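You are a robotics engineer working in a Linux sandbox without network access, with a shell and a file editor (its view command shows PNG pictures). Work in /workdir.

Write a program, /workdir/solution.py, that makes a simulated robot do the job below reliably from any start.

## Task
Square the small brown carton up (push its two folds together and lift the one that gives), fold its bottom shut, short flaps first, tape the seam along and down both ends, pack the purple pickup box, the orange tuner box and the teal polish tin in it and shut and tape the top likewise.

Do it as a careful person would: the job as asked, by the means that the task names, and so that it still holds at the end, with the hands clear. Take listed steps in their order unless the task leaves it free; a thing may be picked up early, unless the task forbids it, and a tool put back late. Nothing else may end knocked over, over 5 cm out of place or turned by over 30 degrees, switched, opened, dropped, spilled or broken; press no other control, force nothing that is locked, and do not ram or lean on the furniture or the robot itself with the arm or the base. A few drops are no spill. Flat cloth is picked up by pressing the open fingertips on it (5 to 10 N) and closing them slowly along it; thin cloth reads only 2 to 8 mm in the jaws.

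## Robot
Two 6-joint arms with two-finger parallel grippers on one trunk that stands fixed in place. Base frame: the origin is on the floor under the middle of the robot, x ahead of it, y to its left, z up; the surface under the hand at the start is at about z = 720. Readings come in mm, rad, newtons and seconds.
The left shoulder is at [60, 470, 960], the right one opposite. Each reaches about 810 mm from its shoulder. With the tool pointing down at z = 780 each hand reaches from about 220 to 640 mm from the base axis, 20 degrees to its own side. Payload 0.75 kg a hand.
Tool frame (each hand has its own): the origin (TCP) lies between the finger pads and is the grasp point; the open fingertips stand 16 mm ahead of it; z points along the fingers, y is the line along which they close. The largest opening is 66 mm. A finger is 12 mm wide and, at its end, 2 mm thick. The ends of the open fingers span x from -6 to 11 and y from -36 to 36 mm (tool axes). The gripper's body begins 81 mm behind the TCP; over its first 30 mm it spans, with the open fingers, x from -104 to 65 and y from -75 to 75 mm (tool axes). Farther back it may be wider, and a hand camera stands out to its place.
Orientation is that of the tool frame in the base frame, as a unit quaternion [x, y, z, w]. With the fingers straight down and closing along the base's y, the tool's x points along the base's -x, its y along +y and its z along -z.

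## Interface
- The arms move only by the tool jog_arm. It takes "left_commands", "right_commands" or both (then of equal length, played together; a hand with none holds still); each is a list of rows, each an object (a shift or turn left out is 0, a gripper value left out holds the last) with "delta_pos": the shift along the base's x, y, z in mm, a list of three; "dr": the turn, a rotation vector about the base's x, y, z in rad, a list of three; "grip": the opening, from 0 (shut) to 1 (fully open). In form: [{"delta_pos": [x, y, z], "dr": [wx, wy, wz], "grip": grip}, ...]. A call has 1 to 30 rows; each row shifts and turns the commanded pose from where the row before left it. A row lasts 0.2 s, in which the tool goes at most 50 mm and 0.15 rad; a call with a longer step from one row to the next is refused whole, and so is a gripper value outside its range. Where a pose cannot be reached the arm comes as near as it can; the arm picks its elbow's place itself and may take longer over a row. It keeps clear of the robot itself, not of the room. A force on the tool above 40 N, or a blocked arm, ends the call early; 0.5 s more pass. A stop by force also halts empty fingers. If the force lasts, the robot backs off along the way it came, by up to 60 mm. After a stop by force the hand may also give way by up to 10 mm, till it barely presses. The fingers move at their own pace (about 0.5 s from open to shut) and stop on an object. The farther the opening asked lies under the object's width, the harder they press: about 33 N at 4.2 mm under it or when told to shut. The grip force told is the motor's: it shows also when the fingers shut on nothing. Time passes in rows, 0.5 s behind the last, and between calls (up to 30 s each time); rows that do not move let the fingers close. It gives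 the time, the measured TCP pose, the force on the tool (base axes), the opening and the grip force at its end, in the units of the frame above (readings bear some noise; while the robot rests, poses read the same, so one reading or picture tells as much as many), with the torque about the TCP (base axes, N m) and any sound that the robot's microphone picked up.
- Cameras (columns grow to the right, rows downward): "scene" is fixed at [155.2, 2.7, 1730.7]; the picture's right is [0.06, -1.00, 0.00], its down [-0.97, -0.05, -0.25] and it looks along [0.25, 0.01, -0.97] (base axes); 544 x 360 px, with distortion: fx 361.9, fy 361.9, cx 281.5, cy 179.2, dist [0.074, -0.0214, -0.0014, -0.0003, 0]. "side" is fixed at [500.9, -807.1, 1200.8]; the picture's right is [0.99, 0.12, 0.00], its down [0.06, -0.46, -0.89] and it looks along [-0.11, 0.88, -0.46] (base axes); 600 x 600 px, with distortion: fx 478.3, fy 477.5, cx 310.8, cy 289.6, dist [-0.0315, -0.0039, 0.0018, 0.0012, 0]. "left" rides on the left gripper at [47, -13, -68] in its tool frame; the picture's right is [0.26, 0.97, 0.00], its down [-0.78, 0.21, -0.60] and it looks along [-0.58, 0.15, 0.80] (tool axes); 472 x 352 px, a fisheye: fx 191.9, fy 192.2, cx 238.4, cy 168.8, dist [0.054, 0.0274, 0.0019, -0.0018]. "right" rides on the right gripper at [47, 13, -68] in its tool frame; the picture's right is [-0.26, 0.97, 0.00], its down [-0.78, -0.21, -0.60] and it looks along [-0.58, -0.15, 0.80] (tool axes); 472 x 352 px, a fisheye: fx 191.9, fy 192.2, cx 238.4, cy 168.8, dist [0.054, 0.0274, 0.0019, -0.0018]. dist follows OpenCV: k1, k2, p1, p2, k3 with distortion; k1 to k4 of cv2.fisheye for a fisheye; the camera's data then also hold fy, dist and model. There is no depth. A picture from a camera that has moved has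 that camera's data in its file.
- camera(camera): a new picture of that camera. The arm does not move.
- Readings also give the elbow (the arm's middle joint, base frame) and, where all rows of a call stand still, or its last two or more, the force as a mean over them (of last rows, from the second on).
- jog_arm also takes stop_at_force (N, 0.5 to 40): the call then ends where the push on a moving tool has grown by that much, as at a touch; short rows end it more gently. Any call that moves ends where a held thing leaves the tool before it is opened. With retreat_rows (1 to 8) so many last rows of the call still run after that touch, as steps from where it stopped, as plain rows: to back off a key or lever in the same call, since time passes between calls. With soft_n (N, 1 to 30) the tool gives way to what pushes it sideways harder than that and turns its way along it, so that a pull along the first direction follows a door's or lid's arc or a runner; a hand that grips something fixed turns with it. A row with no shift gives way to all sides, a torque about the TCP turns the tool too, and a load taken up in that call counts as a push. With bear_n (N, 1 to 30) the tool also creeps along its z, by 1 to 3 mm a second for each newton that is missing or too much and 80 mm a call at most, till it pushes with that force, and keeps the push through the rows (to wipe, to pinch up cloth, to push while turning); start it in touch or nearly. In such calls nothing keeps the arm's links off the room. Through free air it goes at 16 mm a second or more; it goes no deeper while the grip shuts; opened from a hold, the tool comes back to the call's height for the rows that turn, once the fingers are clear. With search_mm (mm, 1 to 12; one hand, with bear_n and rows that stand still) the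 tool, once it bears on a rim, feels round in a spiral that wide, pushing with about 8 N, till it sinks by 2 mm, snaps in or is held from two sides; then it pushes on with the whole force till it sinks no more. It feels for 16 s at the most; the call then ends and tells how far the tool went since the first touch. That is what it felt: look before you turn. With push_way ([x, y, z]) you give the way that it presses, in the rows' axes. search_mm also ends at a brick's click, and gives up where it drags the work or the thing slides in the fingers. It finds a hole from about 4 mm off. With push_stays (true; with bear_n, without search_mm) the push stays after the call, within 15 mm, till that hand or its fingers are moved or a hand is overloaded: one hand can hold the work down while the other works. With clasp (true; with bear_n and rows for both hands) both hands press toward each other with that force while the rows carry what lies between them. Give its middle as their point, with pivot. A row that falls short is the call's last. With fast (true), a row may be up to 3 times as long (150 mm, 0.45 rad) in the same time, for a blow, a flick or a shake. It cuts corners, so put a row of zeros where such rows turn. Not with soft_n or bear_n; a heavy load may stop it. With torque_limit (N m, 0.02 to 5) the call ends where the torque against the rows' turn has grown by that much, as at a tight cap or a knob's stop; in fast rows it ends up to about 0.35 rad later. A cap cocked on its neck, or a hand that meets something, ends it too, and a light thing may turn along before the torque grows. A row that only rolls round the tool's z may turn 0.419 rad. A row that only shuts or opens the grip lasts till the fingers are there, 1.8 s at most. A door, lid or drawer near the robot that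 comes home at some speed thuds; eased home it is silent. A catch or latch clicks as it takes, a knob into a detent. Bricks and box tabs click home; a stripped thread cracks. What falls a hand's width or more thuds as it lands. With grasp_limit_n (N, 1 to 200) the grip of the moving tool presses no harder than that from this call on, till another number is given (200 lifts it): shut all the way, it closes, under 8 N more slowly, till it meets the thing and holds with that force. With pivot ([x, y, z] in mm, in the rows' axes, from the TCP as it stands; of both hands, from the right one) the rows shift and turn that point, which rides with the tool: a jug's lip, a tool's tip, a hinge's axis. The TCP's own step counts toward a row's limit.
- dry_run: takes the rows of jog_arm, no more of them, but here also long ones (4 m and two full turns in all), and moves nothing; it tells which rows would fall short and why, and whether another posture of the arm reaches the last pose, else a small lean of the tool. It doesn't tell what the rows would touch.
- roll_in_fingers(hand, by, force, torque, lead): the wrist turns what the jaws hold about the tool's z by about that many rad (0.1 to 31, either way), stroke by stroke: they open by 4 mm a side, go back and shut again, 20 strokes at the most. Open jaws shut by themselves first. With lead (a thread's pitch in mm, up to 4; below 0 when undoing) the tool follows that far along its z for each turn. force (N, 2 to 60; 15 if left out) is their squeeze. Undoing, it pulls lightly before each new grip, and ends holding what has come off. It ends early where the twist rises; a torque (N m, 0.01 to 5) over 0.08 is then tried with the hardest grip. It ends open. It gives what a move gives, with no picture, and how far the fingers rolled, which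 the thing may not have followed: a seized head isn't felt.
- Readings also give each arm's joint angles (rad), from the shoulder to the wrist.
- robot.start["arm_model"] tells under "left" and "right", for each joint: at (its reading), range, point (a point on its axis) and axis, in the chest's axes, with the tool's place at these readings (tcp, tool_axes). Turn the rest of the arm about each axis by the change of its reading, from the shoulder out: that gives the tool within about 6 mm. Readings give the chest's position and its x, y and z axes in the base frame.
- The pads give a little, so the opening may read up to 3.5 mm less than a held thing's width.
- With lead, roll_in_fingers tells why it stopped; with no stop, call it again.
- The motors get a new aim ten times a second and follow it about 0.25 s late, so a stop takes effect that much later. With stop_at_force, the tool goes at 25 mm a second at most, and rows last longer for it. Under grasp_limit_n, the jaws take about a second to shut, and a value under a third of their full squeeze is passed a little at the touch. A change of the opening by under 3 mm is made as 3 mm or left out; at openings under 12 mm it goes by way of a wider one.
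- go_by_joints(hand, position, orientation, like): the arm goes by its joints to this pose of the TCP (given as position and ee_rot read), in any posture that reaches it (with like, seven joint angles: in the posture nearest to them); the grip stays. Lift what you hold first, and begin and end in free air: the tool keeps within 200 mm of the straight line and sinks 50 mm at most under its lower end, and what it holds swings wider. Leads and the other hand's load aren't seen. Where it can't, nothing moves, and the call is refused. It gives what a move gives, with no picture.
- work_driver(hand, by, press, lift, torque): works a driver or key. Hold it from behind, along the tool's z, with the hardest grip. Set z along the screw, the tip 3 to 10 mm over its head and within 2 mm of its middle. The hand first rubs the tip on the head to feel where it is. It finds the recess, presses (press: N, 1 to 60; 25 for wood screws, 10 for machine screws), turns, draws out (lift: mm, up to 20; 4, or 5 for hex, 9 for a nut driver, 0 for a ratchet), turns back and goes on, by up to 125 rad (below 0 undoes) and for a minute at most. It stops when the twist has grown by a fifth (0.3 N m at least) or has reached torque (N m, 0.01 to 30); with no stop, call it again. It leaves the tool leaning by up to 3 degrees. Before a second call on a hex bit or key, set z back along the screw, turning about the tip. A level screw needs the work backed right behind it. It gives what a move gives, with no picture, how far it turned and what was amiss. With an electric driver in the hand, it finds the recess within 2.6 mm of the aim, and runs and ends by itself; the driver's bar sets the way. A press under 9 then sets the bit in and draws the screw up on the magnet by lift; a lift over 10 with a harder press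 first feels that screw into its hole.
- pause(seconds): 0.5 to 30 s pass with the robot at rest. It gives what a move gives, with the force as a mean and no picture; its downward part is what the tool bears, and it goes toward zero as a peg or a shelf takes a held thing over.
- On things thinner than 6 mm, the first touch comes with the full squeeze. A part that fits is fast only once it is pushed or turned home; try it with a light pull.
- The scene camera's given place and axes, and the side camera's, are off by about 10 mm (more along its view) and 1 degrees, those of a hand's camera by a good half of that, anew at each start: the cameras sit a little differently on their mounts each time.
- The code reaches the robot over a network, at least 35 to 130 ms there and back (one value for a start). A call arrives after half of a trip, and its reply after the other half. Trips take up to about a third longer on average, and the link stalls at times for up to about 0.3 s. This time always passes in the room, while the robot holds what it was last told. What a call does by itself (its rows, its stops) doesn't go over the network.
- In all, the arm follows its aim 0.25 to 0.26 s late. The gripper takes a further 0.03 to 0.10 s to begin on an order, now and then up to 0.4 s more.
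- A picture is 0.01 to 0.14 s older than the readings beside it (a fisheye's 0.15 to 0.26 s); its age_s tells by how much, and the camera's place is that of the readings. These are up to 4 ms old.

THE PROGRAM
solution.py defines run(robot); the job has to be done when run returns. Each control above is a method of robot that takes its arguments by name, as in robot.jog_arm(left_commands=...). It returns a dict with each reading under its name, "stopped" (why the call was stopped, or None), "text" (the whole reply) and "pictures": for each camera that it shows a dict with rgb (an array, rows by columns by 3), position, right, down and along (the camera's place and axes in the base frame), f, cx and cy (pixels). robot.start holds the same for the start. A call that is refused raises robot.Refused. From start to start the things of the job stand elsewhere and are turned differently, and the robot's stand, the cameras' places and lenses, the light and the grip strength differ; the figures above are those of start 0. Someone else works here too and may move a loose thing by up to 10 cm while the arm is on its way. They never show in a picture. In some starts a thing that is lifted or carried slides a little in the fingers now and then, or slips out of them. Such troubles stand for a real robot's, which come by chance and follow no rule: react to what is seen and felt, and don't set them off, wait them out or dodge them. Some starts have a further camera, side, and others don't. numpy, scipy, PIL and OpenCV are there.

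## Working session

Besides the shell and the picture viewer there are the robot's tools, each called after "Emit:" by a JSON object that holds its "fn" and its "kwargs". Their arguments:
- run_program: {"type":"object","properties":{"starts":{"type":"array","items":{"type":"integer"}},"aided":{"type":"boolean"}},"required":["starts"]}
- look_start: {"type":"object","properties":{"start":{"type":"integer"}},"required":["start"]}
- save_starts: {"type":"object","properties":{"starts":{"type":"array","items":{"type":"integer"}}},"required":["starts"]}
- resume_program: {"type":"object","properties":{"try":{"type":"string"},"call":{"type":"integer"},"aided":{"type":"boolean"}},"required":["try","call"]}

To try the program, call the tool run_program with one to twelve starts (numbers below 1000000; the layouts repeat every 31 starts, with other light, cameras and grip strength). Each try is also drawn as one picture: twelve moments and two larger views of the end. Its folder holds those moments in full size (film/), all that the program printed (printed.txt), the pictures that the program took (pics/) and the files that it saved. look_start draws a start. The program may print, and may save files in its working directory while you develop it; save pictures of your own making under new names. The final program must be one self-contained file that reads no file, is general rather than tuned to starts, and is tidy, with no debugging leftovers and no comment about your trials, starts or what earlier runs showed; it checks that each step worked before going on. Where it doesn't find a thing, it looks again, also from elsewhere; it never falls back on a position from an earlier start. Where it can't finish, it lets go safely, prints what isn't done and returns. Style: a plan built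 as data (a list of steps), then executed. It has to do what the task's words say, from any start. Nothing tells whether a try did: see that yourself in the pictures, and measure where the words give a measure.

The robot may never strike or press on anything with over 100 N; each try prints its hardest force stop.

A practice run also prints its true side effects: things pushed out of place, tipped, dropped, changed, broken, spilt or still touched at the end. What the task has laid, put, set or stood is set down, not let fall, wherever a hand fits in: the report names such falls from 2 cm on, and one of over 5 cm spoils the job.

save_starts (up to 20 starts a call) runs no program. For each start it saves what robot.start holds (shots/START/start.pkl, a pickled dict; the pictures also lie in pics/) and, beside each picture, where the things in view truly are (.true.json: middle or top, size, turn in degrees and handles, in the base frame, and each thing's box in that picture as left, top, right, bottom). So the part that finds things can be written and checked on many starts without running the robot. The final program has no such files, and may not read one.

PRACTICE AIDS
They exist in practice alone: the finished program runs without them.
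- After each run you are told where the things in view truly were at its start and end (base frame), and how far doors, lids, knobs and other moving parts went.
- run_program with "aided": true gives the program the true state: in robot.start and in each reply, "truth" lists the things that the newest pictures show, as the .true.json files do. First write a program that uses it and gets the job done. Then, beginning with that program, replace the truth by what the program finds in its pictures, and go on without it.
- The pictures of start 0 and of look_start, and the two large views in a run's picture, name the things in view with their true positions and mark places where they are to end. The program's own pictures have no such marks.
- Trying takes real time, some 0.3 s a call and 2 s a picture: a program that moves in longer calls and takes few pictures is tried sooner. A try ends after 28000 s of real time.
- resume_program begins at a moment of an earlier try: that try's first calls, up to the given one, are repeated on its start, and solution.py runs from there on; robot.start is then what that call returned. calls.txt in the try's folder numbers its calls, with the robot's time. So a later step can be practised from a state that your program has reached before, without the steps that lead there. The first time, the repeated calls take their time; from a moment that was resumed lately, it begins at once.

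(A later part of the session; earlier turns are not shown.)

```bash
cd /workdir && sed -n '835,892p' runs/107_start3110/log.txt | cut -c1-190; echo; sed -n '366,424p' runs/107_start3109/log.txt | cut -c1-190
```

```text
974 grasped 0 1/0 R[-338 -112 -76] L90 t57 y0 in [10 1 0] [0 -42 -1] e[5 -4 0] f[-1 0 0] o22 C[390 -145] d-51 [52 51]
976 raised R[-352 -68 -88] L10 t25 y-18 in [14 1 6] [-1 -4 0] e[0 -1 0] f[1 -1 -3] o22 C[390 -145] d-51 [52 51]
979 ready R[-184 -12 29] L-11 t4 y0 in [15 0 -2] [0 -3 -1] e[1 -2 -6] f[-1 4 -3] o22 C[390 -145] d-51 [52 51]
984  look carton m0.60 n360 err [-1 1 -1] th0 [0 1 0 -2] C[390 -145 772] d-51 th88 T[52 88 51 88] B[90 0 90 0]
988 held (0, 42) l e[-4 0 0] f[4 -10 18] C[390 -145 772] d-51 th88 B[90 0 90 0]
990 (-150 22 -15) R[-144 -13 8] L-16 t3 y-2 in [15 0 -1] [-2 -3 -1] e[-1 -1 -1] f[2 -3 -4] o22 C[390 -145] d-51 
994  look carton m0.65 n143 err [-1 1 0] th0 [0 0 0 0] C[390 -145 772] d-51 th88 B[90 0 90 0]
997  look gun m0.76 n0 roller err [0 -3 1] [1 1 0]
999 (-140 -56 -15 0 0 -3) R[-141 0 -56] L-16 t1 y0 in [15 0 -1] [-1 -3 0] e[0 2 1] f[1 -2 -2] o22 C[390 -145] d-51 
1000 (-120 -56 -15 4 0 -1) R[-120 4 -58] L-16 t0 y1 in [16 -1 1] [-6 -2 6] e[3 1 0] f[-7 4 -5] o23 C[390 -145] d-51 
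1001  ! heard: rip
1001 (-120 -56 -15 8 0 2) R[-118 -3 -59] L-16 t1 y-3 in [17 -1 1] [-13 -6 13] e[11 3 3] f[-7 0 -2] o27 C[390 -144] d-51 
1002  ! heard: snap, rip, rip
1002 (-120 -4 -15 8 0 6) R[-118 1 -9] L-16 t1 y-3 in [18 -1 1] [-14 -7 14] e[13 5 3] f[-6 1 -7] o27 C[390 -144] d-51 
1003 (-120 -4 -14 0 0 0) R[-125 23 -13] L-14 t-6 y0 in [22 0 4] [-2 5 1] e[0 1 -1] f[0 2 -6] o22 C[390 -144] d-51 
1004 (-135 24 -14) R[-139 26 15] L-14 t-6 y2 in [22 0 4] [-1 5 0] e[-1 2 -2] f[0 1 -7] o22 C[390 -144] d-51 
1006  look gun m2.72 n0 roller err [-7 3 3] [1 1 1]
1007 (-85 24 -6 0 0 2) R[-82 1 18] L-7 t1 y-3 in [20 0 5] [-3 5 1] e[0 1 -2] f[-1 1 -6] o22 C[390 -145] d-51 
1008  ! heard: rip
1008 (-85 11 -6 0 6 3) R[-80 1 12] L-8 t2 y-2 in [21 0 4] [-3 3 -2] e[-3 4 4] f[-2 1 8] o22 C[390 -145] d-51 
1009  ! heard: rip
1009 (-60 11 0 1 8 5) R[-52 -3 12] L-3 t3 y-4 in [19 0 5] [-5 3 -2] e[0 0 3] f[-2 2 5] o22 C[390 -145] d-51 
1010  ! heard: rip
1010 (-12 11 0 1 8 5) R[-6 -3 12] L-3 t3 y-3 in [20 0 5] [-3 3 -1] e[-2 -1 3] f[-1 2 7] o22 C[390 -145] d-51 
1011 (-12 11 0 0 8 4) R[-7 -1 11] L-2 t3 y0 in [20 1 5] [0 3 -2] e[-1 1 3] f[0 3 5] o22 C[390 -145] d-51 
1019 held (-55, 60, -45) l e[0 3 1] f[3 -2 24] o0 C[390 -145 772] d-51 th88 B[90 0 0 0]
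1020  ! heard: rip, rip, rip
1020 (40 11 10 1 8 2) R[41 -6 13] L9 t5 y-1 in [18 2 5] [-2 1 0] e[-5 4 2] f[-2 -1 7] o22 C[390 -145] d-51 
1021  ! heard: rip, rip
1021 (70 11 28 2 8 2) R[76 -11 12] L26 t5 y4 in [17 3 5] [-1 -1 3] e[0 1 0] f[-3 -1 5] o22 C[390 -145] d-51 
1022  ! heard: rip
1022 (88 11 45 1 7 3) R[87 -11 11] L45 t3 y6 in [16 3 5] [-1 0 4] e[-1 -1 -4] f[-3 -3 1] o23 C[390 -145] d-51 
1023 (108 11 53 1 7 4) R[106 -11 10] L53 t2 y7 in [17 4 5] [-1 -1 6] e[-1 -2 -5] f[-4 -3 2] o23 C[390 -145] d-51 
1024 (120 13 53 0 1 5) R[124 -7 6] L50 t4 y4 in [18 4 5] [0 0 -3] e[-3 2 -2] f[-4 -4 -4] o23 C[390 -145] d-51 
1025 (144 8 53 0 0 2) R[144 -6 6] L51 t4 y3 in [19 5 6] [0 1 -3] e[-5 5 3] f[-5 -4 -4] o23 C[390 -145] d-51 
1027  look gun m1.10 n0 roller err [11 4 -9] [2 0 0]
1030 (144 -16 53 0 0 -1) R[145 -14 -22] L51 t4 y4 in [18 5 6] [0 1 -3] e[-4 1 -2] f[4 4 -4] o23 C[390 -145] d-51 
1031 (116 -16 54 0 0 1) R[122 -13 -28] L52 t4 y3 in [18 4 5] [0 1 -4] e[0 -1 -7] f[6 4 -6] o23 C[390 -145] d-51 
1032 (120 -16 54 -3 0 3) R[121 -8 -21] L52 t6 y1 in [19 5 6] [1 0 -8] e[-4 3 -1] f[-2 -3 -4] o24 C[390 -145] d-51 
1033 (120 -16 54 -4 0 3) R[122 -10 -25] L52 t4 y4 in [19 5 6] [6 -1 -10] e[-5 3 -2] f[7 2 -4] o24 C[390 -145] d-51 
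1034  ! heard: rip
1034 (120 -16 54 -8 0 7) R[124 -15 -27] L51 t3 y9 in [19 4 6] [12 -5 -15] e[-8 3 0] f[7 0 -3] o27 C[390 -145] d-51 
1035 (120 -35 54 -8 1 11) R[123 -16 -46] L52 t3 y10 in [19 4 6] [13 -6 -15] e[-11 -1 0] f[4 -2 -2] o27 C[390 -145] d-51 
1036 (120 -62 48 -8 1 13) R[124 -14 -76] L46 t4 y9 in [18 4 6] [14 -6 -15] e[-12 -1 -4] f[10 3 -6] o27 C[390 -145] d-51 
1037  ! heard: snap
1037 (120 -62 41 -7 0 12) R[124 -15 -66] L41 t5 y7 in [19 4 6] [13 -6 -15] e[-10 1 5] f[12 2 -3] o27 C[390 -145] d-51 
1038 (120 -61 34 -7 0 12) R[130 -14 -63] L34 t6 y5 in [20 4 6] [13 -6 -15] e[-5 2 7] f[12 2 -1] o27 C[390 -145] d-51 
1039 (123 -60 26 -6 0 10) R[140 -14 -58] L24 t6 y5 in [19 3 6] [13 -6 -15] e[-2 4 9] f[10 3 0] o27 C[390 -145] d-51 
1040 (160 np.float64(-30) np.float64(37)) R[178 6 -46] L31 t-1 y0 in [20 5 8] [1 6 -7] e[-1 0 -2] f[-2 -3 -3] o23 C[390 -145] d-51 
1041 (160 60 20) R[175 9 43] L15 t-1 y-1 in [21 4 7] [0 7 -6] e[-5 0 -9] f[3 2 -4] o23 C[390 -145] d-51 
1044 left off C[390 -144 772] d-51 th88 B[90 0 0 0]
1046  ! stopped in row 30 (right hand): the held thing left the tool; the commanded pose is now the measured one 
1046 tape the top: stopped in row 30 (right hand): the held thing left the tool; the commanded pose is now the measured one
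1046 TROUBLE [('tape', 2432), ('put_gun_back', 2218), ('move', 386), ('send', 361)] [(662, 'purple pickup box'), (745, 'teal polish tin'), (746, 'teal polish tin'), (827, 'purple pickup box'
1051  l e[0 0 0] f[0 2 0] r e[0 0 0] f[1 0 0] o0 C[390 -145 772] d-51 th88 B[90 0 0 0]
1058  look carton m0.59 n201 err [-1 1 -1] th0 [0 0 0 0] C[390 -145 772] d-51 th88 B[90 0 0 0]
1070  fallen -7574:[391 -496 13 0 10] -7549:[390 -497 13 0 10] -3508:[383 -500 25 10 0]
1070 found [391 -496 13 0 10] T [392 -498 749 14 0] H [305 -537 749] 
1075  look gun m0.63 n210 err [-5 1 -1]
```

```bash
cd /workdir; md5sum solution.py sol_106.py; ls src; cat final.sh; cat mk.sh; wc -l src/*
```

```text
a3c54bb04296a9618e532e854efff925  solution.py
a3c54bb04296a9618e532e854efff925  sol_106.py
a_geometry.py
b_arm.py
c_vision.py
d_things.py
e_sight.py
f_job.py
g_square.py
h_flaps.py
i_tape.py
j_pack.py
k_fallen.py
y_plan.py
z_dev.py
#!/bin/bash
# the clean program: the source without the harness and its log lines
cd /workdir; cat src/[a-y]_*.py | grep -vE '^\s*(sh|rg|ri|rs|rf|log)\(|\.noted(_trouble)?\(|# dev$' > solution.py; python3 -m py_compile solution.py && wc -l solution.py
#!/bin/bash
cd /workdir; cat src/[a-z]_*.py dev/x.py > solution.py; python3 -m py_compile solution.py
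    90 src/a_geometry.py
   388 src/b_arm.py
   256 src/c_vision.py
   278 src/d_things.py
   289 src/e_sight.py
   245 src/f_job.py
   297 src/g_square.py
   234 src/h_flaps.py
   359 src/i_tape.py
   262 src/j_pack.py
   111 src/k_fallen.py
    90 src/y_plan.py
   136 src/z_dev.py
  3035 total
```

```bash
cd /workdir; cat src/i_tape.py
```

```text
# ---------------------------------------------------------------------------------------------------------------------
# Taping. The gun runs from the right end to the left one, held from the near side.
# ---------------------------------------------------------------------------------------------------------------------
TAPING = (388, -148, -49)
PITCH, LIFTED, SEAT = 40, 27, -4.5
ON_TOP, ON_END = 11.5, LONG / 2 + CARD + 12

# Stages of the roller: along the seam, above the flaps, the gun's lean ahead, the push ahead and down, and how far it
# is aimed to the far side to make up for the gun's twisting in the jaws.
READY = [(-190, 50, -10), (-150, 22, -15), (-140, -56, -15, 0, 0, -3)]
FIRST_END = [(-ON_END, -56, -15, 4, 0, -1), (-ON_END, -56, -15, 8, 0, 2), (-ON_END, -4, -15, 8, 0, 6)]
FIRST_CORNER = [(-ON_END, -4, -14, 0, 0, 0), (-135, 24, -14)]
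FIRST_HALF = [(-60, ON_TOP, 0, 1, 8, 5), (-12, ON_TOP, 0, 1, 8, 5), (-12, ON_TOP, 0, 0, 8, 4)]
SECOND_HALF = [(40, ON_TOP, 10, 1, 8, 2), (70, ON_TOP, 28, 2, 8, 2),
               (88, ON_TOP, 45, 1, 7, 3), (108, ON_TOP, 53, 1, 7, 4)]
SECOND_CORNER = [(120, 13, 53, 0, 1, 5), (144, 8, 53, 0, 0, 2)]
SECOND_END = [(ON_END, -16, 54, -4, 0, 3), (ON_END, -16, 54, -8, 0, 7),
              (ON_END, -35, 54, -8, 1, 11), (ON_END, -62, 48, -8, 1, 13)]
CUT = [(ON_END, -62, 41, -7, 0, 12), (ON_END, -61, 34, -7, 0, 12), (ON_END + 3, -60, 26, -6, 0, 10)]


def held_gun(pitch):
    """The gun in the tool's axes, pitched so far toward the fingertips."""
    axes = np.column_stack([vec(cosd(pitch), 0, sind(pitch)), -Y, vec(sind(pitch), 0, -cosd(pitch))])
    return Gun(-axes @ Gun.GRIP, axes)


def twisted(held, R, force):
    """The held gun as it prises the jaws apart under its weight and a push of the roller."""
    moment = np.cross(held.point(*Gun.ROLL), R.T @ -Z * held.weight) + np.cross(held.point(*Gun.ROLLER), R.T @ -force)
    angle = np.sign(moment[2]) * np.interp(abs(moment[2]), (0, 300, 600, 1100, 2000), (0, 1.5, 8, 15, 18))
    return held.moved(np.r_[np.zeros(3), held.axes[2] * angle - Y * abs(angle) / 6])


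def rolling(carton, held, along, height, lean, ahead=0, down=0, aside=0):
    travel = -carton.axes[:, 0]
    u, w = -Z * cosd(lean) - travel * sind(lean), Z * sind(lean) - travel * cosd(lean)
    axes, force = np.column_stack([u, w, np.cross(u, w)]), travel * ahead - Z * down
    gun = twisted(held, axes @ held.axes.T, force)
    point = carton.middle + Z * (LONG_HINGE + CARD / 2 + height) + travel * along + np.cross(travel, Z) * aside
    return Pose.touching(point, axes @ gun.axes.T, gun.point(*Gun.ROLLER), None, force)


def lifting(gun, pitch, twist, draw=0):
    """The hand's way down to the handle, and up with it while the roller's end stays on the table, drawn so far back."""
    def raised(steep):
        axes = flat @ turn(Y, steep)
        shift = (flat - axes) @ vec(199, 0, -21) - flat[:, 0] * np.interp(steep, (0, 24), (0, draw))
        return Pose(gun.point(*Gun.GRIP) + shift, axes @ held_gun(min(steep, pitch)).axes.T)

    flat = turn(Z, twist) @ gun.axes
    return [replace(raised(0) + Z * 110, gap=52), *map(raised, np.linspace(0, pitch + LIFTED, 7))]


def carrying(low, ready, held, sense):
    """From the gun's home to the carton, keeping it so steep that it does not pivot in the fingers."""
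    before, after = (azimuth(pose.R @ held.axes[:, 2]) for pose in (low, ready))
    whole, hub = (after - before) % 360 - 360 * (sense < 0), ready.p - vec(0, 70, 0)
    start = low + Z * 80
    return [replace(start.turned(Z, whole * share, start.p), p=start.p + (hub - start.p) * (share, share, share ** 0.5))
            for share in np.linspace(0, 1, 7)] + [ready]


def fetching(job, gun, held, twist, draw, sense):
    lift = lifting(gun, 90 - np.degrees(np.arccos(held.axes[2, 0])), twist, draw)
    return lift, carrying(lift[-1], rolling(job.carton, held, *READY[0]), held, sense)


def best_fetch(job, gun, held, limit=16):
    """The hand's twist against the handle, how far it draws the gun back, and the sense in which the wrist rolls."""
    def cost(choice):
        path = sum(fetching(job, gun, held, *choice), [])
        room = job.right.track(in_step({job.right: path}, 200, 50)[job.right], False)[1]
        return lack(room, 0.09) + abs(choice[0]) / 30 + choice[1] / 300

    return min(product(range(-limit, limit + 1, 2), (0, 30, 60, 90), (1, -1)), key=cost)


def holding_down(carton, along, aside, stance, gap):
    """The left hand's way onto the shut flaps, so far along the seam and toward the far side."""
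    travel = -carton.axes[:, 0]
    point = carton.middle + Z * (LONG_HINGE + CARD / 2) + travel * along + np.cross(travel, Z) * aside
    pose = Pose.touching(point, aim(carton.yaw + stance[0], *stance[1:]), TIP_LOW, gap)
    return [pose + Z * (25 if aside else 62), replace(pose, force=-Z * 6), replace(pose, force=-Z * 18)]


def find_gun(job):
    """Find the gun lying flat near its last place. Till it is found so, it counts as fallen."""
    job.gun_astray = True
    job.find_again('gun')
    job.gun_astray = False


def gun_below(job):
    """A last look at the lying gun, from just above its handle."""
    before, views = job.things['gun'], job.views(job.right, fixed=())
    seen = job.spot_in(views, 'gun', before, before.middle, 40) or (
        job.look('gun', views) and job.things['gun'].red_handle(views) > 8)
    if not seen or norm(job.things['gun'].middle - before.middle) > 22:
        raise Trouble('the gun has moved')
    return job.things['gun']


def grip_handle(job, grip, force):
    """Grasp the lying gun. If someone else has moved it, it now belongs where it lies."""
    if job.gun_left and norm(job.things['gun'].middle - job.gun_left.middle) > 25:
        job.gun_home = job.things['gun']
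    job.gun_left = None
    job.settle({job.right: grip + Z * 4}, speed=70)
    job.feel(job.right, grip + -Z * 9)
    job.move({job.right: grip}, speed=20)
    job.grasp(job.right, 'gun', 14, 30, force)


def take_gun(job):
    """Lift the handle in a light grip till the gun has its pitch, then hold it fast and bring it to the carton."""
    hand, held, gun = job.right, held_gun(PITCH), job.things['gun']
    twist, draw, sense = best_fetch(job, gun, held)
    job.reach(hand, sum(fetching(job, gun, held, twist, draw, sense), []), 'gun')
    twist += gun.yaw - gun_below(job).yaw
    (_, grip, *lift), carry = fetching(job, job.things['gun'], held, twist, draw, sense)
    grip_handle(job, grip, 15)
    rg(job, 'grasped %s %s/%s' % (twist, sense, draw))
    hand.held = held
    job.settle({hand: lift}, speed=60, spin=15)
    rg(job, 'raised')
    job.grasp(hand, 'gun', 14, 30)
    job.move({hand: carry}, spin=30)
    rg(job, 'ready')


def put_gun_back(job):
    hand, travel = job.right, -job.carton.axes[:, 0]
    choice = best_fetch(job, job.gun_home, hand.held, 20)
    (above, flat, *lift, raised), carry = fetching(job, job.gun_home, hand.held, *choice)
    over = carry[-1] + travel * ((hand.goal.point(hand.held.point(*Gun.ROLLER)) - carry[-1].point()) @ travel)
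    nearest = min(range(len(carry)), key=lambda k: norm(turn_between(carry[k].R, hand.goal.R)))
    way = [over + Z * 35, carry[-1] + Z * 35] * (nearest >= len(carry) - 2) + carry[nearest::-1]
    job.move({hand: [*way, raised + Z * 40]}, spin=30)
    job.settle({hand: raised + Z * 3}, speed=30)
    rg(job, 'over home')
    job.grip({hand: 0}, grasp_limit_n=15)
    job.move({hand: lift[::-1]}, speed=50, spin=14)
    hand.held = None
    job.settle({hand: flat + Z * 3}, speed=25)
    rg(job, 'down')
    job.let_go(hand, 52)
    job.things['gun'] = job.gun_home
    job.move({hand: above}, speed=90)


def slide_gun(job, goal):
    """Take the lying gun by its handle and slide it to the goal, turned as nearly like it as the wrist allows."""
    def path(gun, twists):
        return [*lifting(gun, 0, twists[0])[:2], lifting(goal, 0, twists[1])[1]]

    hand, gun = job.right, job.things['gun']
    twists = min(product(range(-16, 17, 8), repeat=2),
                 key=lambda twists: job.effort({hand: path(gun, twists)}, 'gun') + np.abs(twists).sum() / 50)
    job.reach(hand, path(gun, twists), 'gun')
    _, grip, end = path(gun_below(job), twists)
    grip_handle(job, grip, 200)
    job.settle({hand: end}, speed=40, spin=12)
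    rg(job, 'slid')
    job.let_go(hand, 52)
    job.things['gun'] = goal
    job.shift({hand: Z * 110}, speed=90)
    find_gun(job)


def straighten_gun(job):
    """Slide the gun to where it was taken from, if it has come down elsewhere."""
    for _ in range(3):
        gun, home = job.things['gun'], job.gun_home
        if norm(gun.middle - home.middle) < 34 and abs(wrap(gun.yaw - home.yaw)) < 24:
            job.gun_left = gun
            return
        slide_gun(job, home)
    raise Trouble('the gun does not slide into its place')


def follow_gun(job):
    """See with the right hand's own camera how the gun has shifted in its jaws. A twist in them does not last."""
    hand, (view,) = job.right, job.views(job.right, fixed=())
    gun = before = twisted(hand.held, hand.at.R, np.zeros(3)).carried(hand.at)
    for _ in range(3):
        gun, clear = on_handle(gun, view)
    job.noted('gun', gun, Fit(0, clear, 0, 0, 0))
    if clear > 1.5 and norm(gun.point(*Gun.ROLLER) - before.point(*Gun.ROLLER)) < 45:
        shift = (gun.point(*Gun.GRIP) - before.point(*Gun.GRIP)) @ before.axes
        turned = turn_between(before.axes, gun.axes) @ before.axes
        hand.held = hand.held.moved(np.r_[shift, np.clip(turned, (-45, -45, -1.5), (45, 45, 1.5))])


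def look_at_gun(job, seat=0):
    """See how far the gun has slid and pitched in the right hand. Across the handle the jaws seat it."""
    hand, views = job.right, job.views(job.left, fixed=['scene'])
    views[1].leave_out(job.carton.faces()[:4].reshape(-1, 3), 2)
    (slid, _, sunk, pitched, _), share = tinted(twisted(hand.held, hand.at.R, np.zeros(3)).carried(hand.at), views)
    if share < 0.5:
        raise Trouble('the gun does not sit in the hand as it should')
    hand.held = hand.held.moved([slid, seat, sunk, 0, pitched, 0])
    job.noted('gun', twisted(hand.held, hand.at.R, np.zeros(3)).carried(hand.at), Fit(0, share, 0, 0, 0))


def hold_down(job, along, aside, stances, gap, stages):
    """Press the left fingers on the flaps, clear of the right hand and the gun at the stages."""
    def path(carton, stance):
        return holding_down(carton, along, aside, stance, gap)

    left, right = job.hands
    busy = right.track([rolling(job.carton, right.held, *stage) for stage in stages], False)[0]
    boxes = job.obstacles('carton') + [box for q in busy for box in right.boxes(q)]
    stance = min(stances, key=lambda stance: round(strain(left, path(job.carton, stance), boxes)[0], 1))
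    job.reach(left, path(job.carton, stance), 'carton')
    above, *press = path(job.carton if aside else job.check('carton', left), stance)
    job.settle({left: above})
    job.move({left: press}, speed=35)
    sh(job, 'held %s' % (stance,), left)
    job.things['carton'] = job.carton.bent(90, 90, 90, 90)


def roll(job, stages, speed=30, move=Job.move):
    """Take the roller through the stages, with the gun leaning a little less where the arm would be stretched straight."""
    hand = job.right
    for along, height, lean, *push in stages:
        poses = [rolling(job.carton, hand.held, along, height, lean - less, *push) for less in range(6)]
        move(job, {hand: next((pose for pose in poses if hand.span(pose) < 586), poses[-1])}, speed=speed, spin=14)
        rg(job, (along, height, lean, *push))
        if abs(hand.miss @ job.carton.axes[:, 0]) > 34:
            raise Trouble('the roller is not where it should be on the carton')


def land_on_first_end(job):
    roll(job, READY[2:], 60, Job.settle)
    return FIRST_END


def land_on_top(job):
    """Set the roller down just beyond the first edge; farther on, if it drops off the edge. The stages from there on."""
    for along in (-85, -72, -60):
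        roll(job, [(along, 24, -6, 0, 0, 2)], move=Job.settle)
        roll(job, [(along, ON_TOP, -6, 0, 6, 3)])
        if job.right.miss[2] > -5:
            return FIRST_HALF
        roll(job, FIRST_CORNER[-1:])
    raise Trouble('the roller does not come to rest on the flaps')


def land_on_second_end(job):
    """Bring the roller against the second end just under the edge; lower, if it rides up. The stages from there on."""
    for height in (-16, -25, -34):
        roll(job, [(144, height, 53, 0, 0, -1)], move=Job.settle)
        roll(job, [(ON_END - 4, height, 54, 0, 0, 1), (ON_END, height, 54, -3, 0, 3)])
        if job.right.miss @ job.carton.axes[:, 0] < 12:
            return [(stage[0], min(stage[1], height), *stage[2:]) for stage in SECOND_END]
        roll(job, SECOND_CORNER[-1:])
    raise Trouble('the roller does not come to rest on the end')


def lay(job, land, retreat):
    """Land the roller and roll on, listening for the tape coming off the roll. If it stays silent, try to either side."""
    for aside in (-11, 22, -11):
        stages, job.sounds = land(job), ''
        roll(job, stages)
        if 'rip' in job.sounds:
            return
        roll(job, [retreat])
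        job.right.learn(np.cross(Z, job.carton.axes[:, 0]) * aside)
    raise Trouble('the tape does not take hold')


def tape_first_half(job):
    hold_down(job, 40, 0, [(0, 42), (0, 38), (0, 47)], JAWS, FIRST_HALF[-1:])
    roll(job, READY[1:2], 80, Job.settle)
    job.check('carton', job.left)
    look_at_gun(job, SEAT)
    lay(job, land_on_first_end, (-142, -4, -15))
    roll(job, FIRST_CORNER)
    follow_gun(job)
    lay(job, land_on_top, (-14, 28, 0))


def tape_second_half(job):
    left = job.left
    job.release(left)
    job.shift({left: Z * 30 - job.carton.axes[:, 0] * 25}, speed=60)
    job.shift({left: np.cross(Z, job.carton.axes[:, 0]) * 110}, speed=90)
    hold_down(job, 10, 53, product((-45, -55, -35), (54, 48, 60), (-45, 0)), 0, FIRST_HALF[-1:] + SECOND_HALF + CUT[:1])
    roll(job, SECOND_HALF + SECOND_CORNER)
    follow_gun(job)
    lay(job, land_on_second_end, (148, -58, 50))
    roll(job, CUT)


def lift_off(job):
    """Take the gun out and up from wherever it is at the carton, and only then the hand that holds the carton."""
    left, right = job.hands
    gun, carton = twisted(right.held, right.at.R, np.zeros(3)).carried(right.at), job.carton
    along, aside, height = (gun.point(*Gun.ROLLER) - carton.middle - Z * LONG_HINGE) @ turn(Z, carton.yaw + 180)
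    if abs(along) < 175 and abs(aside) < 70 and height < 50:
        out = along if height > -10 and abs(along) < 100 else 160 if along > 0 else -150
        lean = np.degrees(np.arcsin(gun.axes[:, 0] @ carton.axes[:, 0]))
        roll(job, [(out, height + 6, min(lean, 45)), (out, 60, min(lean, 20))], 70)
    job.release(left)
    rise = np.clip(carton.middle[2] + LONG_HINGE + 75 - left.at.p[2], 0, 60)
    job.shift({left: (Z - carton.axes[:, 0] / 3) * rise})
    job.park(left)
    sh(job, 'left off')


def stripe(view, start, end, across, glossy=False):
    """The least by which a band stands out from the card on the way from start to end, by its colour or by glare."""
    def contrast(middle):
        band, beside = abs(offsets - middle) < 16, abs(offsets - middle) > 32
        red, yellow, tone = np.median(values[..., band], -1) - np.median(values[..., beside], -1)
        return np.maximum(red + yellow, glossy * (tone + abs(red) + abs(yellow)))

    offsets = np.arange(-62, 63, 2.0)
    pixels = view.camera.pixel(np.linspace(start, end, 12)[:, None] + offsets[:, None] * across)
    values = np.array([sample(plane, pixels) for plane in (view.redness, view.yellowness, view.tone)])
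    best = max(map(contrast, range(-16, 17, 4)), key=np.mean)
    log('  stripe', view.name, (best * 100).round())
    return best.min()


def taped(job):
    """Whether tape shows along the seam and down both ends, and the flaps stay flat."""
    job.park()
    carton = job.carton
    top, along, across = carton.middle + Z * LONG_HINGE, carton.axes[:, 0], np.cross(Z, carton.axes[:, 0])
    if stripe(job.views(fixed=['scene'])[0], top - along * 96, top + along * 96, across, glossy=True) < 0.16:
        return False
    for hand in job.hands:
        job.reach(hand, [replace(from_end(carton, hand, (0, 48), -90, 70, 30), gap=JAWS)])
    views = job.views(*job.hands)
    job.look('carton', views)
    job.park()
    edges = [top - along * hand.side * (LONG / 2 + CARD) for hand in job.hands]
    ends = [stripe(view, edge - Z * 9, edge - Z * 38, across) for view, edge in zip(views[-2:], edges)]
    return min(ends) > 0.3 and job.carton.upper_bends.min() > 78


def tape(job):
    bring(job, *TAPING)
    if taped(job):
        return
    find_gun(job)
    take_gun(job)
    tape_first_half(job)
    tape_second_half(job)
    lift_off(job)
    put_gun_back(job)
    find_gun(job)
    job.see('carton')
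    if not taped(job):
        raise Trouble('the tape does not hold the seam and both ends')
```

```bash
cd /workdir; cat src/j_pack.py; cat src/y_plan.py
```

```text
# ---------------------------------------------------------------------------------------------------------------------
# Turning the carton over and packing it
# ---------------------------------------------------------------------------------------------------------------------
TURNING, PACKING = (385, -125, -70), (418, -195, -52)
AXLE, FLOOR, CARRYING, STOWING_TILT = 60, TABLE + 2 * CARD, TABLE + 245, 24
ENDS = {'purple box': 54, 'orange box': -54}


def clasping(carton, stance, height, angle, back, push):
    """The left tip, on which the carton turns, and the right fingers, which turn it by its other end wall."""
    along, middle = carton.axes[:, 0], at_height(carton.middle, TABLE + height)
    half = along * (LONG / 2 + CARD + back)
    driver = turn(along, angle) @ aim(carton.yaw + 180, 90 - 12 * cosd(angle), 180)
    return (Pose.touching(middle - half + Z * 8, aim(carton.yaw + stance[0], stance[1]), TIP_HIGH, 0, along * push),
            Pose.touching(middle + half, driver, TIP, 40, -along * push))


def turning(carton, stance):
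    start = 2 * LONG_HINGE + FLAP - AXLE
    return [clasping(carton, stance, *stage) for stage in (
        (start + 60, 0, 45, 0), (start, 0, 25, 0), (start, 0, 4, 0), (start, 0, 0, 13),
        *((180, angle, 0, 13) for angle in range(0, 181, 15)),
        (AXLE + 35, 180, 0, 13), (AXLE, 180, 0, 13), (AXLE, 180, 0, 1), (AXLE + 4, 180, 30, 0), (AXLE + 150, 180, 45, 0))]


def turning_site(job):
    """The least cost of turning the carton over, and the place for it."""
    def cost(place):
        carton = standing_carton(*place, BOTTOM)
        return (job.effort(job.both(turning(carton, (-15, 54))), 'carton')
                + lack(room_for(carton, job.obstacles('carton')), 36)
                + job.effort({hand: [cornering(carton, hand, 52, 45)] for hand in job.hands}, 'carton')
                + norm(np.subtract(place, TURNING) / (400, 400, 100)))

    return minimise(cost, (385, 345), (-125, -80, -35), (-70, -54))


def turn_over(job):
    def stance_for(carton):
        return min(((round(job.effort(job.both(turning(carton, stance)), 'carton'), 1), stance)
                    for stance in product((-15, -25, 0, 15), (54, 48, 60))), key=lambda found: found[0])

    if job.carton.upper_end == TOP:
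        return
    bring(job, *with_gun_aside(job, turning_site)[1])
    stance = stance_for(job.carton)[1]
    for hand, path in job.both(turning(job.carton, stance)).items():
        job.reach(hand, path, 'carton')
    carton = job.check('carton', *job.hands)
    _, ready, near, clasped, lifted, *rolls, low, down, eased, back, clear = turning(carton, stance)
    job.settle(job.both([ready]))
    job.move(job.both([near, clasped]), speed=25)
    sh(job, 'clasped %s' % (stance,), *job.hands)
    job.move(job.both([lifted]), speed=50)
    sh(job, 'lifted', *job.hands)
    job.move(job.both(rolls), spin=28)
    sh(job, 'rolled', *job.hands)
    job.move(job.both([low]), speed=50)
    sh(job, 'low', *job.hands)
    job.move(job.both([down]), speed=20)
    sh(job, 'down', *job.hands)
    job.move(job.both([eased]), speed=30)
    sh(job, 'eased', *job.hands)
    job.move(job.both([back, clear]), speed=70)
    job.things['carton'] = standing_carton(*carton.middle[:2], carton.yaw, TOP)
    job.see('carton')


def astride(thing, side, tilt, ahead=0, depth=8):
    """Open fingers across a box or a tin, with the tool tilted along it or so far to the side of that."""
    yaw = thing.yaw + side
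    return Pose(thing.middle + heading(yaw) * ahead + Z * (thing.size[2] / 2 - depth), aim(yaw, tilt), JAWS)


def leaning(grip, lean):
    return grip.turned(np.cross(grip.R[:, 1], Z), lean, grip.p - Z * 8)


def holding(held, thing):
    """The hand's pose that brings the thing in it to this place."""
    R = thing.axes @ held.axes.T
    return Pose(thing.middle - R @ held.middle, R)


def sides_of(thing):
    return range(0, 360, 20 if isinstance(thing, Tin) else 180)


def packing_grip(thing, side):
    """The hand has to keep to the carton's far wall, so it takes a box off its middle."""
    return astride(thing, side, STOWING_TILT, -2 if isinstance(thing, Tin) else 21, min(9, thing.size[2] - 35))


def stowed(carton, along, height, lean=0):
    """The hand's pose in the carton, so far along it, so high above the table and leaning so far toward that end."""
    far = heading(carton.yaw + 90)
    return Pose(at_height(carton.middle + carton.axes[:, 0] * along + far * 28, TABLE + height),
                turn(far, -lean) @ aim(carton.yaw + 90, STOWING_TILT))


def stowing(job, name, grip):
    """From the grip to as deep in the carton as the hand fits: a box a little toward its end, the tin between the boxes."""
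    between = np.clip(sum(job.packed.values()) / 2 - 1, -15, 15)
    end = stowed(job.carton, ENDS[name] / 4 if name in ENDS else between, 51)
    return [replace(pose, p=at_height(pose.p, CARRYING), gap=None) for pose in (grip, end)] + [end + Z * 60, end]


def beside_carton(job, hand, grip):
    """The cost of coming to a grip near the carton, or near the end of the arm's reach."""
    near = np.array([hand.joints_near(grip.back(distance), hand.joints) for distance in (0, 32, 65)])
    return 3 * lack(hand.clearance(near, [job.carton.hull()]).min(), 30) + 2 * lack(585 - hand.span(grip), 50)


def carrying_effort(job, hand, name, grip, path):
    """The cost of taking the thing by the grip and going along the path."""
    span = max(map(hand.span, in_step({hand: [grip, *path]}, 200, 50)[hand]))
    return (strain(hand, [grip.back(65), grip, *path], job.obstacles(name, 'carton'))[0]
            + beside_carton(job, hand, grip) + 2 * lack(595 - span, 25))


def best_packing(job, name, thing):
    """The least cost at which the right hand packs the thing from where it is, and the side from which it grips."""
    def cost(side):
        grip = packing_grip(thing, side)
        return carrying_effort(job, job.right, name, grip, stowing(job, name, grip))

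    outward = azimuth(thing.middle - job.right.shoulder) - thing.yaw
    side = min(sides_of(thing), key=lambda side: abs(wrap(side - outward)))
    return cost(side), side


def pick(job, hand, name, gripping, force, lean=0):
    """Take a box or the tin, after a last look with the hand's own camera. Leaning pads bring it into line with them."""
    thing = job.check_closely(name, hand)
    level = gripping(thing)
    grip = leaning(level, lean)
    job.settle({hand: grip.back(32)}, within=1.5, speed=70)
    job.move({hand: grip}, speed=40)
    ri(job, 'astride', hand, name)
    if hand.miss[2] > 7:
        raise Trouble(f'a finger has landed on the {name}')
    job.grasp(hand, name, thing.size[1] - 6, thing.size[1] + 4 + abs(lean) / 3, force)
    held, hand.source = thing.within(hand.at), hand.at
    hand.held = replace(held, middle=held.middle * (1, 0, 1), axes=thing.within(level).axes)
    ri(job, 'held', hand, name)


def set_down(job, hand, name, end):
    job.settle({hand: end + Z * 12}, speed=60)
    ri(job, 'low', hand, name)
    job.touch(hand, -Z, 12)
    job.shift({hand: -Z * 3}, speed=15)
    ri(job, 'down', hand, name)
    job.things[name] = hand.held.carried(hand.at).laid()
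    job.let_go(hand, JAWS)
    ri(job, 'open', hand, name)


def pass_on(job, name):
    """The left hand sets the thing on a free spot of the table, turned as the right hand needs it."""
    def placed(x, y, yaw):
        return thing.placed(vec(x, y, 0), yaw).laid()

    def path(grip, held, goal):
        return [replace(grip + Z * 62, gap=None), holding(held, goal) + Z * 75, holding(held, goal)]

    def spot_cost(values):
        goal = placed(*values)
        return (best_packing(job, name, goal)[0] + carrying_effort(job, hand, name, astride(goal, 180, 0), [])
                + lack(room_for(goal, [PLATE, job.carton.hull(), *job.obstacles(name, 'carton')]), 25))

    def cost(choice):
        yaw, side, tilt, lean = choice
        level = astride(thing, side, tilt)
        grip = leaning(level, lean)
        way = path(grip, thing.within(level), placed(x, y, yaw))
        return (carrying_effort(job, hand, name, grip, way) + beside_carton(job, hand, way[-1])
                + abs(tilt) / 200 + abs(lean) / 30 + abs(wrap(yaw - thing.yaw)) / 3000)

    hand, thing = job.left, job.things[name]
    _, (x, y, yaw) = minimise(spot_cost, range(250, 440, 45), range(-60, 100, 35), (50, 75))
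    yaws, leans = (range(0, 360, 60), [0]) if isinstance(thing, Tin) else ((yaw, yaw + 180), (0, 6, -6, 12, -12))
    yaw, side, tilt, lean = min(product(yaws, sides_of(thing), (0, 12, -12, 24, -24), leans), key=cost)
    log('  spot', np.round([x, y, yaw]), side, tilt, lean, '%.2f' % cost((yaw, side, tilt, lean)))
    level = astride(thing, side, tilt)
    grip = leaning(level, lean)
    job.reach(hand, [grip.back(65), grip, *path(grip, thing.within(level), placed(x, y, yaw))], name, 'carton')
    pick(job, hand, name, lambda thing: astride(thing, side, tilt), 14, lean)
    *over, end = path(hand.goal, hand.held, placed(x, y, yaw))
    job.move({hand: over}, speed=120)
    set_down(job, hand, name, end)
    job.shift({hand: Z * 60}, speed=90)
    job.find_again(name)


def lies_inside(job, name):
    """Whether the thing shows in the carton, or else is nowhere to be seen beside it. If so, note where it is packed."""
    def inside():
        return job.carton.hull().distance(job.things[name].middle) < -15

    if inside():
        job.park()
        views, expected = job.views(fixed=['scene']), job.things[name]
        if not job.look(name, views) and job.spot_in(views, name, expected.laid(), job.carton.middle, 300):
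            if not job.spot_in(job.views(job.left), name, job.things[name], job.things[name].middle, 170):
                job.things[name] = expected
    if inside():
        job.packed[name] = (job.things.pop(name).middle - job.carton.middle) @ job.carton.axes[:, 0]
    return name in job.packed


def shove_to_end(job, name):
    """Take the box anew by its upper edge and slide it to its end, leaning so as to stay clear of the short flap."""
    hand, thing = job.right, job.things[name]
    grip = replace(hand.goal, p=at_height(hand.at.p, FLOOR + thing.size[2] + 2))
    held = thing.within(grip)
    job.settle({hand: grip}, within=1.5, speed=30)
    job.grasp(hand, name, thing.size[1] - 6, thing.size[1] + 4)
    ri(job, 'again', hand, name)
    end = stowed(job.carton, ENDS[name], 65, 17 * np.sign(ENDS[name]))
    try:
        job.move({hand: [grip + Z * 10, end]}, speed=30, spin=10)
    except Trouble as trouble:
        print(f'sliding the {name} to its end: {trouble}')
    ri(job, 'at end', hand, name)
    job.things[name] = held.carried(hand.at).laid(FLOOR)
    job.let_go(hand, JAWS)
    ri(job, 'open', hand, name)
    job.shift({hand: -hand.at.R[:, 2] * 20 + Z * 12}, speed=50)


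def pack(job, name):
    hand = job.right
    if lies_inside(job, name):
        return
    bring(job, *PACKING)
    if best_packing(job, name, job.find_again(name))[0] > 0.9:
        pass_on(job, name)
    thing = job.things[name]
    side = best_packing(job, name, thing)[1]
    grip = packing_grip(thing, side)
    job.reach(hand, [grip.back(65), grip, *stowing(job, name, grip)], 'carton', *goods())
    pick(job, hand, name, lambda thing: packing_grip(thing, side), 200)
    high, over, inside, end = stowing(job, name, hand.goal)
    job.move({hand: [high, over]}, speed=120)
    job.settle({hand: over + -Z * 20})
    ri(job, 'over', hand, name)
    job.settle({hand: inside}, speed=60)
    ri(job, 'inside', hand, name)
    job.touch(hand, -Z, 60, 0, 6)
    ri(job, 'down', hand, name)
    job.things[name] = hand.held.carried(hand.at).laid(FLOOR)
    job.let_go(hand, min(JAWS, thing.size[1] + 12))
    ri(job, 'open', hand, name)
    if name in ENDS and hand.at.p[2] < end.p[2] + 22:
        shove_to_end(job, name)
    job.move({hand: [inside, over]}, speed=70)
    job.see('carton')
    if not lies_inside(job, name):
        raise Trouble(f'the {name} is not in the carton')


# ---------------------------------------------------------------------------------------------------------------------
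# The plan
# ---------------------------------------------------------------------------------------------------------------------
ATTEMPTS = 5
PLAN = [
    ('look round and calibrate', survey),
    ('square the carton up', square_up),
    ('stand it on end', stand_up),
    ('fold the short bottom flaps', fold_short_flaps),
    ('fold the long bottom flaps', fold_long_flaps),
    ('tape the bottom', tape),
    ('leave the gun where it was', straighten_gun),
    ('turn the carton over', turn_over),
    ('pack the purple box', pack, 'purple box'),
    ('pack the orange box', pack, 'orange box'),
    ('pack the tin', pack, 'tin'),
    ('fold the short top flaps', fold_short_flaps),
    ('fold the long top flaps', fold_long_flaps),
    ('tape the top', tape),
    ('leave the gun where it was', straighten_gun),
]


def let_go_safely(job):
    """Put down what the hands hold, and draw them back the way their fingers point."""
    job.release(job.right)
    if job.right.holds == 'gun' and job.right.held and job.right.gap > 10:
        lift_off(job)
        put_gun_back(job)
    job.release(job.left)
    for hand in sorted(job.hands, key=lambda hand: bool(hand.held)):
        name = hand.holds
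        job.gun_astray |= name == 'gun'
        if hand.held and hand.gap < 10:
            job.things[name] = hand.held.carried(hand.at).laid()
            job.let_go(hand, JAWS)
        elif hand.held:
            high = max(hand.at.p[2], CARRYING)
            job.move({hand: [replace(pose, p=at_height(pose.p, high)) for pose in (hand.at, hand.source)]}, speed=100)
            set_down(job, hand, name, hand.source)
        elif name:
            job.let_go(hand, min(JAWS, hand.gap + 30))
        if hand.clearance(hand.joints[None], job.obstacles())[0] < 25:
            job.move({hand: [hand.goal.back(60), hand.goal.back(60) + Z * 50]}, speed=60)
        job.park(hand)


def find_carton(job):
    """Find the carton again, however far it stands open or its upper flaps are folded."""
    carton = job.carton
    shapes = [carton.sheared(shear) for shear in SHEARS] if carton.lying else [
        carton.bent(long, short, long, short) for long, short in ((0, 0), (0, 25), (0, 62), (25, 86), (52, 87))]
    job.park()
    views = job.views()
    places = [place for shape in [carton, *shapes] for _, place in sweep(shape, views, 90, np.arange(-30, 31, 3), 2)]
    if not job.look('carton', views, [carton, *places]):
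        job.see('carton', carton, *shapes)


def attempt(job, what, do, *arguments):
    """Do a step, and after any trouble look afresh and try again. False if it cannot be done."""
    for number in range(ATTEMPTS):
        try:
            if number and 'carton' in job.things:
                find_carton(job)
            if job.gun_astray:
                recover_gun(job)
            do(job, *arguments)
            return True
        except Exception as trouble:
            print(f'{what}: {trouble}')
            job.noted_trouble(trouble)
        for _ in range(3):
            try:
                let_go_safely(job)
                break
            except Exception as trouble:
                print(f'letting go: {trouble}')
    return False


def run(robot):
    job = Job(robot)
    for number, step in enumerate(PLAN):
        if not attempt(job, *step):
            print('Not done: ' + '; '.join(what for what, *_ in PLAN[number:]))
            return
    print('The carton is packed, shut and taped.')
```

```bash
cd /workdir; cat /tmp/r2.py; grep -n "def sealed" -A6 src/d_things.py; grep -n "def see" -A28 src/f_job.py; grep -n "def settle" -A22 src/*.py; grep -n "def bring" -A40 src/*.py
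```

```text
exec(open('/workdir/tools/replay.py').read())
job = Replay('108_start3118'); survey(job)
for k in goods(): job.things.pop(k)
job.things['carton'] = standing_carton(388, -148, -49, TOP).bent(52, 87, 52, 87)
def q(*ns): job.queue = [next(m for m in job.list if int(m.split('_')[0]) == n) for n in ns]
def gun_ready(k):
    job.right.holds = 'gun'; job.right.held = held_gun(PITCH); job.right.gap = 20
    job.set(job.right, job.right.track([rolling(job.carton, job.right.held, *READY[k])], False)[0][0])
def off(): job.right.holds = job.right.held = None; job.right.gap = JAWS; job.park()
q(877); job.see('carton')
print('ends'); job.look('carton', job.get(883, 884, 885))
q(912); find_carton(job)
print('ends'); job.look('carton', job.get(977, 978, 979))
gun_ready(0); job.look('carton', job.get(1004, 1005))
job.things['carton'] = job.carton.bent(90, 90, 90, 90)
gun_ready(1); job.look('carton', job.get(1014, 1015))
job.things['carton'] = job.carton.bent(90, 90, 90, 90)
for a, b in ((1103, 1126), (1144, 1168), (1187, 1210)):
    off(); q(a); find_carton(job)
    gun_ready(0); V = job.get(b, b + 1); print(job.look('carton', V))
    if b == 1126: draw(V, [best_fit([job.carton], V)[0][0]])
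222:    def sealed(self):
223-        return replace(self.bent(90, 90, 90, 90), tape=True)
224-
225-    def rivals(self, views):
226-        """Folded long flaps may be taped down or may have sprung up, which looks much alike from above."""
227-        folded = not self.lying and self.upper_bends[[FRONT, BACK]].max() > 42
228-        return [self, self.sealed(), self.bent(52, 87, 52, 87)] if folded else [self]
142:    def see(self, name, *guesses):
143-        """Find a thing again, with the hands out of the way."""
144-        self.park()
145-        views = self.views()
146-        if not any(self.look(name, views, guesses, radius, angle) for radius, angle in ((39, 15), (126, 36), (220, 90))):
147-            raise Trouble(f'the {name} is not where or as it should be')
148-        return self.things[name]
149-
150-    def check(self, name, *hands):
151-        """A last look at a thing from the hands that are about to touch it."""
152-        before = self.things[name]
153-        if not self.look(name, self.views(*hands)) or norm(self.things[name].middle - before.middle) > 20:
154-            raise Trouble(f'the {name} has moved')
155-        return self.things[name]
156-
157-    def check_closely(self, name, hand):
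158-        """A last look at a box or the tin. A poor match stops the hand, but only once at the same place."""
159-        before = self.things[name]
160-        found, match = fit_close(before, *self.views(hand, fixed=()))
161-        log('  close', name, '%.2f' % match, (found.middle - before.middle).round())
162-        if match < 0.85 and all(norm(place - before.middle) > 10 for place in self.doubted):
163-            self.doubted.append(before.middle)
164-            raise Trouble(f'the {name} has moved')
165-        self.things[name] = found
166-        return found
167-
168-    def find(self, name, thing, around, radius):
169-        """Look for a thing that lies flat: with the hands parked, then from elsewhere, and at last farther round."""
170-        def all_views():
src/b_arm.py:309:    def settle(self, goals, within=2.0, rounds=2, **options):
src/b_arm.py-310-        """Move, then take up the sag that the readings show."""
src/b_arm.py-311-        self.move(goals, **options)
src/b_arm.py-312-        for _ in range(rounds):
src/b_arm.py-313-            off = {hand: replace(hand.goal, gap=None) for hand in goals if norm(hand.miss) > within}
src/b_arm.py-314-            if not off:
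src/b_arm.py-315-                break
src/b_arm.py-316-            for hand in off:
src/b_arm.py-317-                hand.sag = np.clip(hand.sag - hand.miss, -30, 30)
src/b_arm.py-318-            self.move(off)
src/b_arm.py-319-
src/b_arm.py-320-    def release(self, *hands):
src/b_arm.py-321-        """Stop pushing, and stay where the hands are."""
src/b_arm.py-322-        for hand in hands:
src/b_arm.py-323-            hand.sag = np.zeros(3)
src/b_arm.py-324-        self.move({hand: hand.at for hand in hands}, speed=60)
src/b_arm.py-325-
src/b_arm.py-326-    def touch(self, hand, way, expected, beyond=12, force=3):
src/b_arm.py-327-        """Feel along the way for something that should lie so far ahead. A stop well short of it is only friction."""
src/b_arm.py-328-        start = hand.at.p
src/b_arm.py-329-        for _ in range(3):
src/b_arm.py-330-            self.shift({hand: way * 2.5}, speed=12)
src/b_arm.py-331-            if not self.shift({hand: way * (expected + beyond - (hand.at.p - start) @ way)}, speed=12, stop_at_force=force):
src/g_square.py:268:def bring(job, *place, ease=1):
src/g_square.py-269-    """Slide the standing carton to a place between both hands, unless it is near enough."""
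src/g_square.py-270-    def path(carton, hand, tilt):
src/g_square.py-271-        stroke = np.clip(yaw - carton.yaw, -30, 30)
src/g_square.py-272-        stages = [carton.moved(np.r_[(x, y) - carton.middle[:2], stroke] * share) for share in (0, 0.5, 1)]
src/g_square.py-273-        return [cornering(carton, hand, tilt, 56) + Z * 60, *(cornering(carton, hand, tilt, back) for back in (48, 3)),
src/g_square.py-274-                *(cornering(stage, hand, tilt, 0, 4) for stage in stages), cornering(stages[-1], hand, tilt, 45)]
src/g_square.py-275-
src/g_square.py-276-    def cost(hand, tilt):
src/g_square.py-277-        effort = job.effort({hand: path(job.carton, hand, tilt)}, 'carton')
src/g_square.py-278-        return round(effort, 1) + max(0, 52 - tilt) / 16 * (job.carton.upper_end == TOP)
src/g_square.py-279-
src/g_square.py-280-    x, y, yaw = site(job, *place)
src/g_square.py-281-    for slack in (1, 1, 1.3, 1.6, 2, 2.3):
src/g_square.py-282-        if max(norm(job.carton.middle[:2] - (x, y)) / 14, abs(yaw - job.carton.yaw) / 4) < max(slack, ease):
src/g_square.py-283-            return
src/g_square.py-284-        tilts = {hand: min((52, 60, 44, 36), key=lambda tilt: cost(hand, tilt)) for hand in job.hands}
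src/g_square.py-285-        for hand in job.hands:
src/g_square.py-286-            job.reach(hand, path(job.carton, hand, tilts[hand]), 'carton')
src/g_square.py-287-        carton = job.check('carton')
src/g_square.py-288-        _, ready, near, *stages, back = zip(*(path(carton, hand, tilts[hand]) for hand in job.hands))
src/g_square.py-289-        job.settle(job.both([ready]))
src/g_square.py-290-        job.move(job.both([near]), speed=40)
src/g_square.py-291-        sh(job, 'near', *job.hands)
src/g_square.py-292-        job.move(job.both(stages), speed=35, spin=10)
src/g_square.py-293-        sh(job, 'shoved', *job.hands)
src/g_square.py-294-        job.release(*job.hands)
src/g_square.py-295-        job.move(job.both([back, [pose + Z * 60 for pose in back]]), speed=80)
src/g_square.py-296-        job.see('carton', carton.placed(vec(x, y, 0), carton.yaw + np.clip(yaw - carton.yaw, -30, 30)))
src/g_square.py-297-    raise Trouble('the carton does not slide into place')
```

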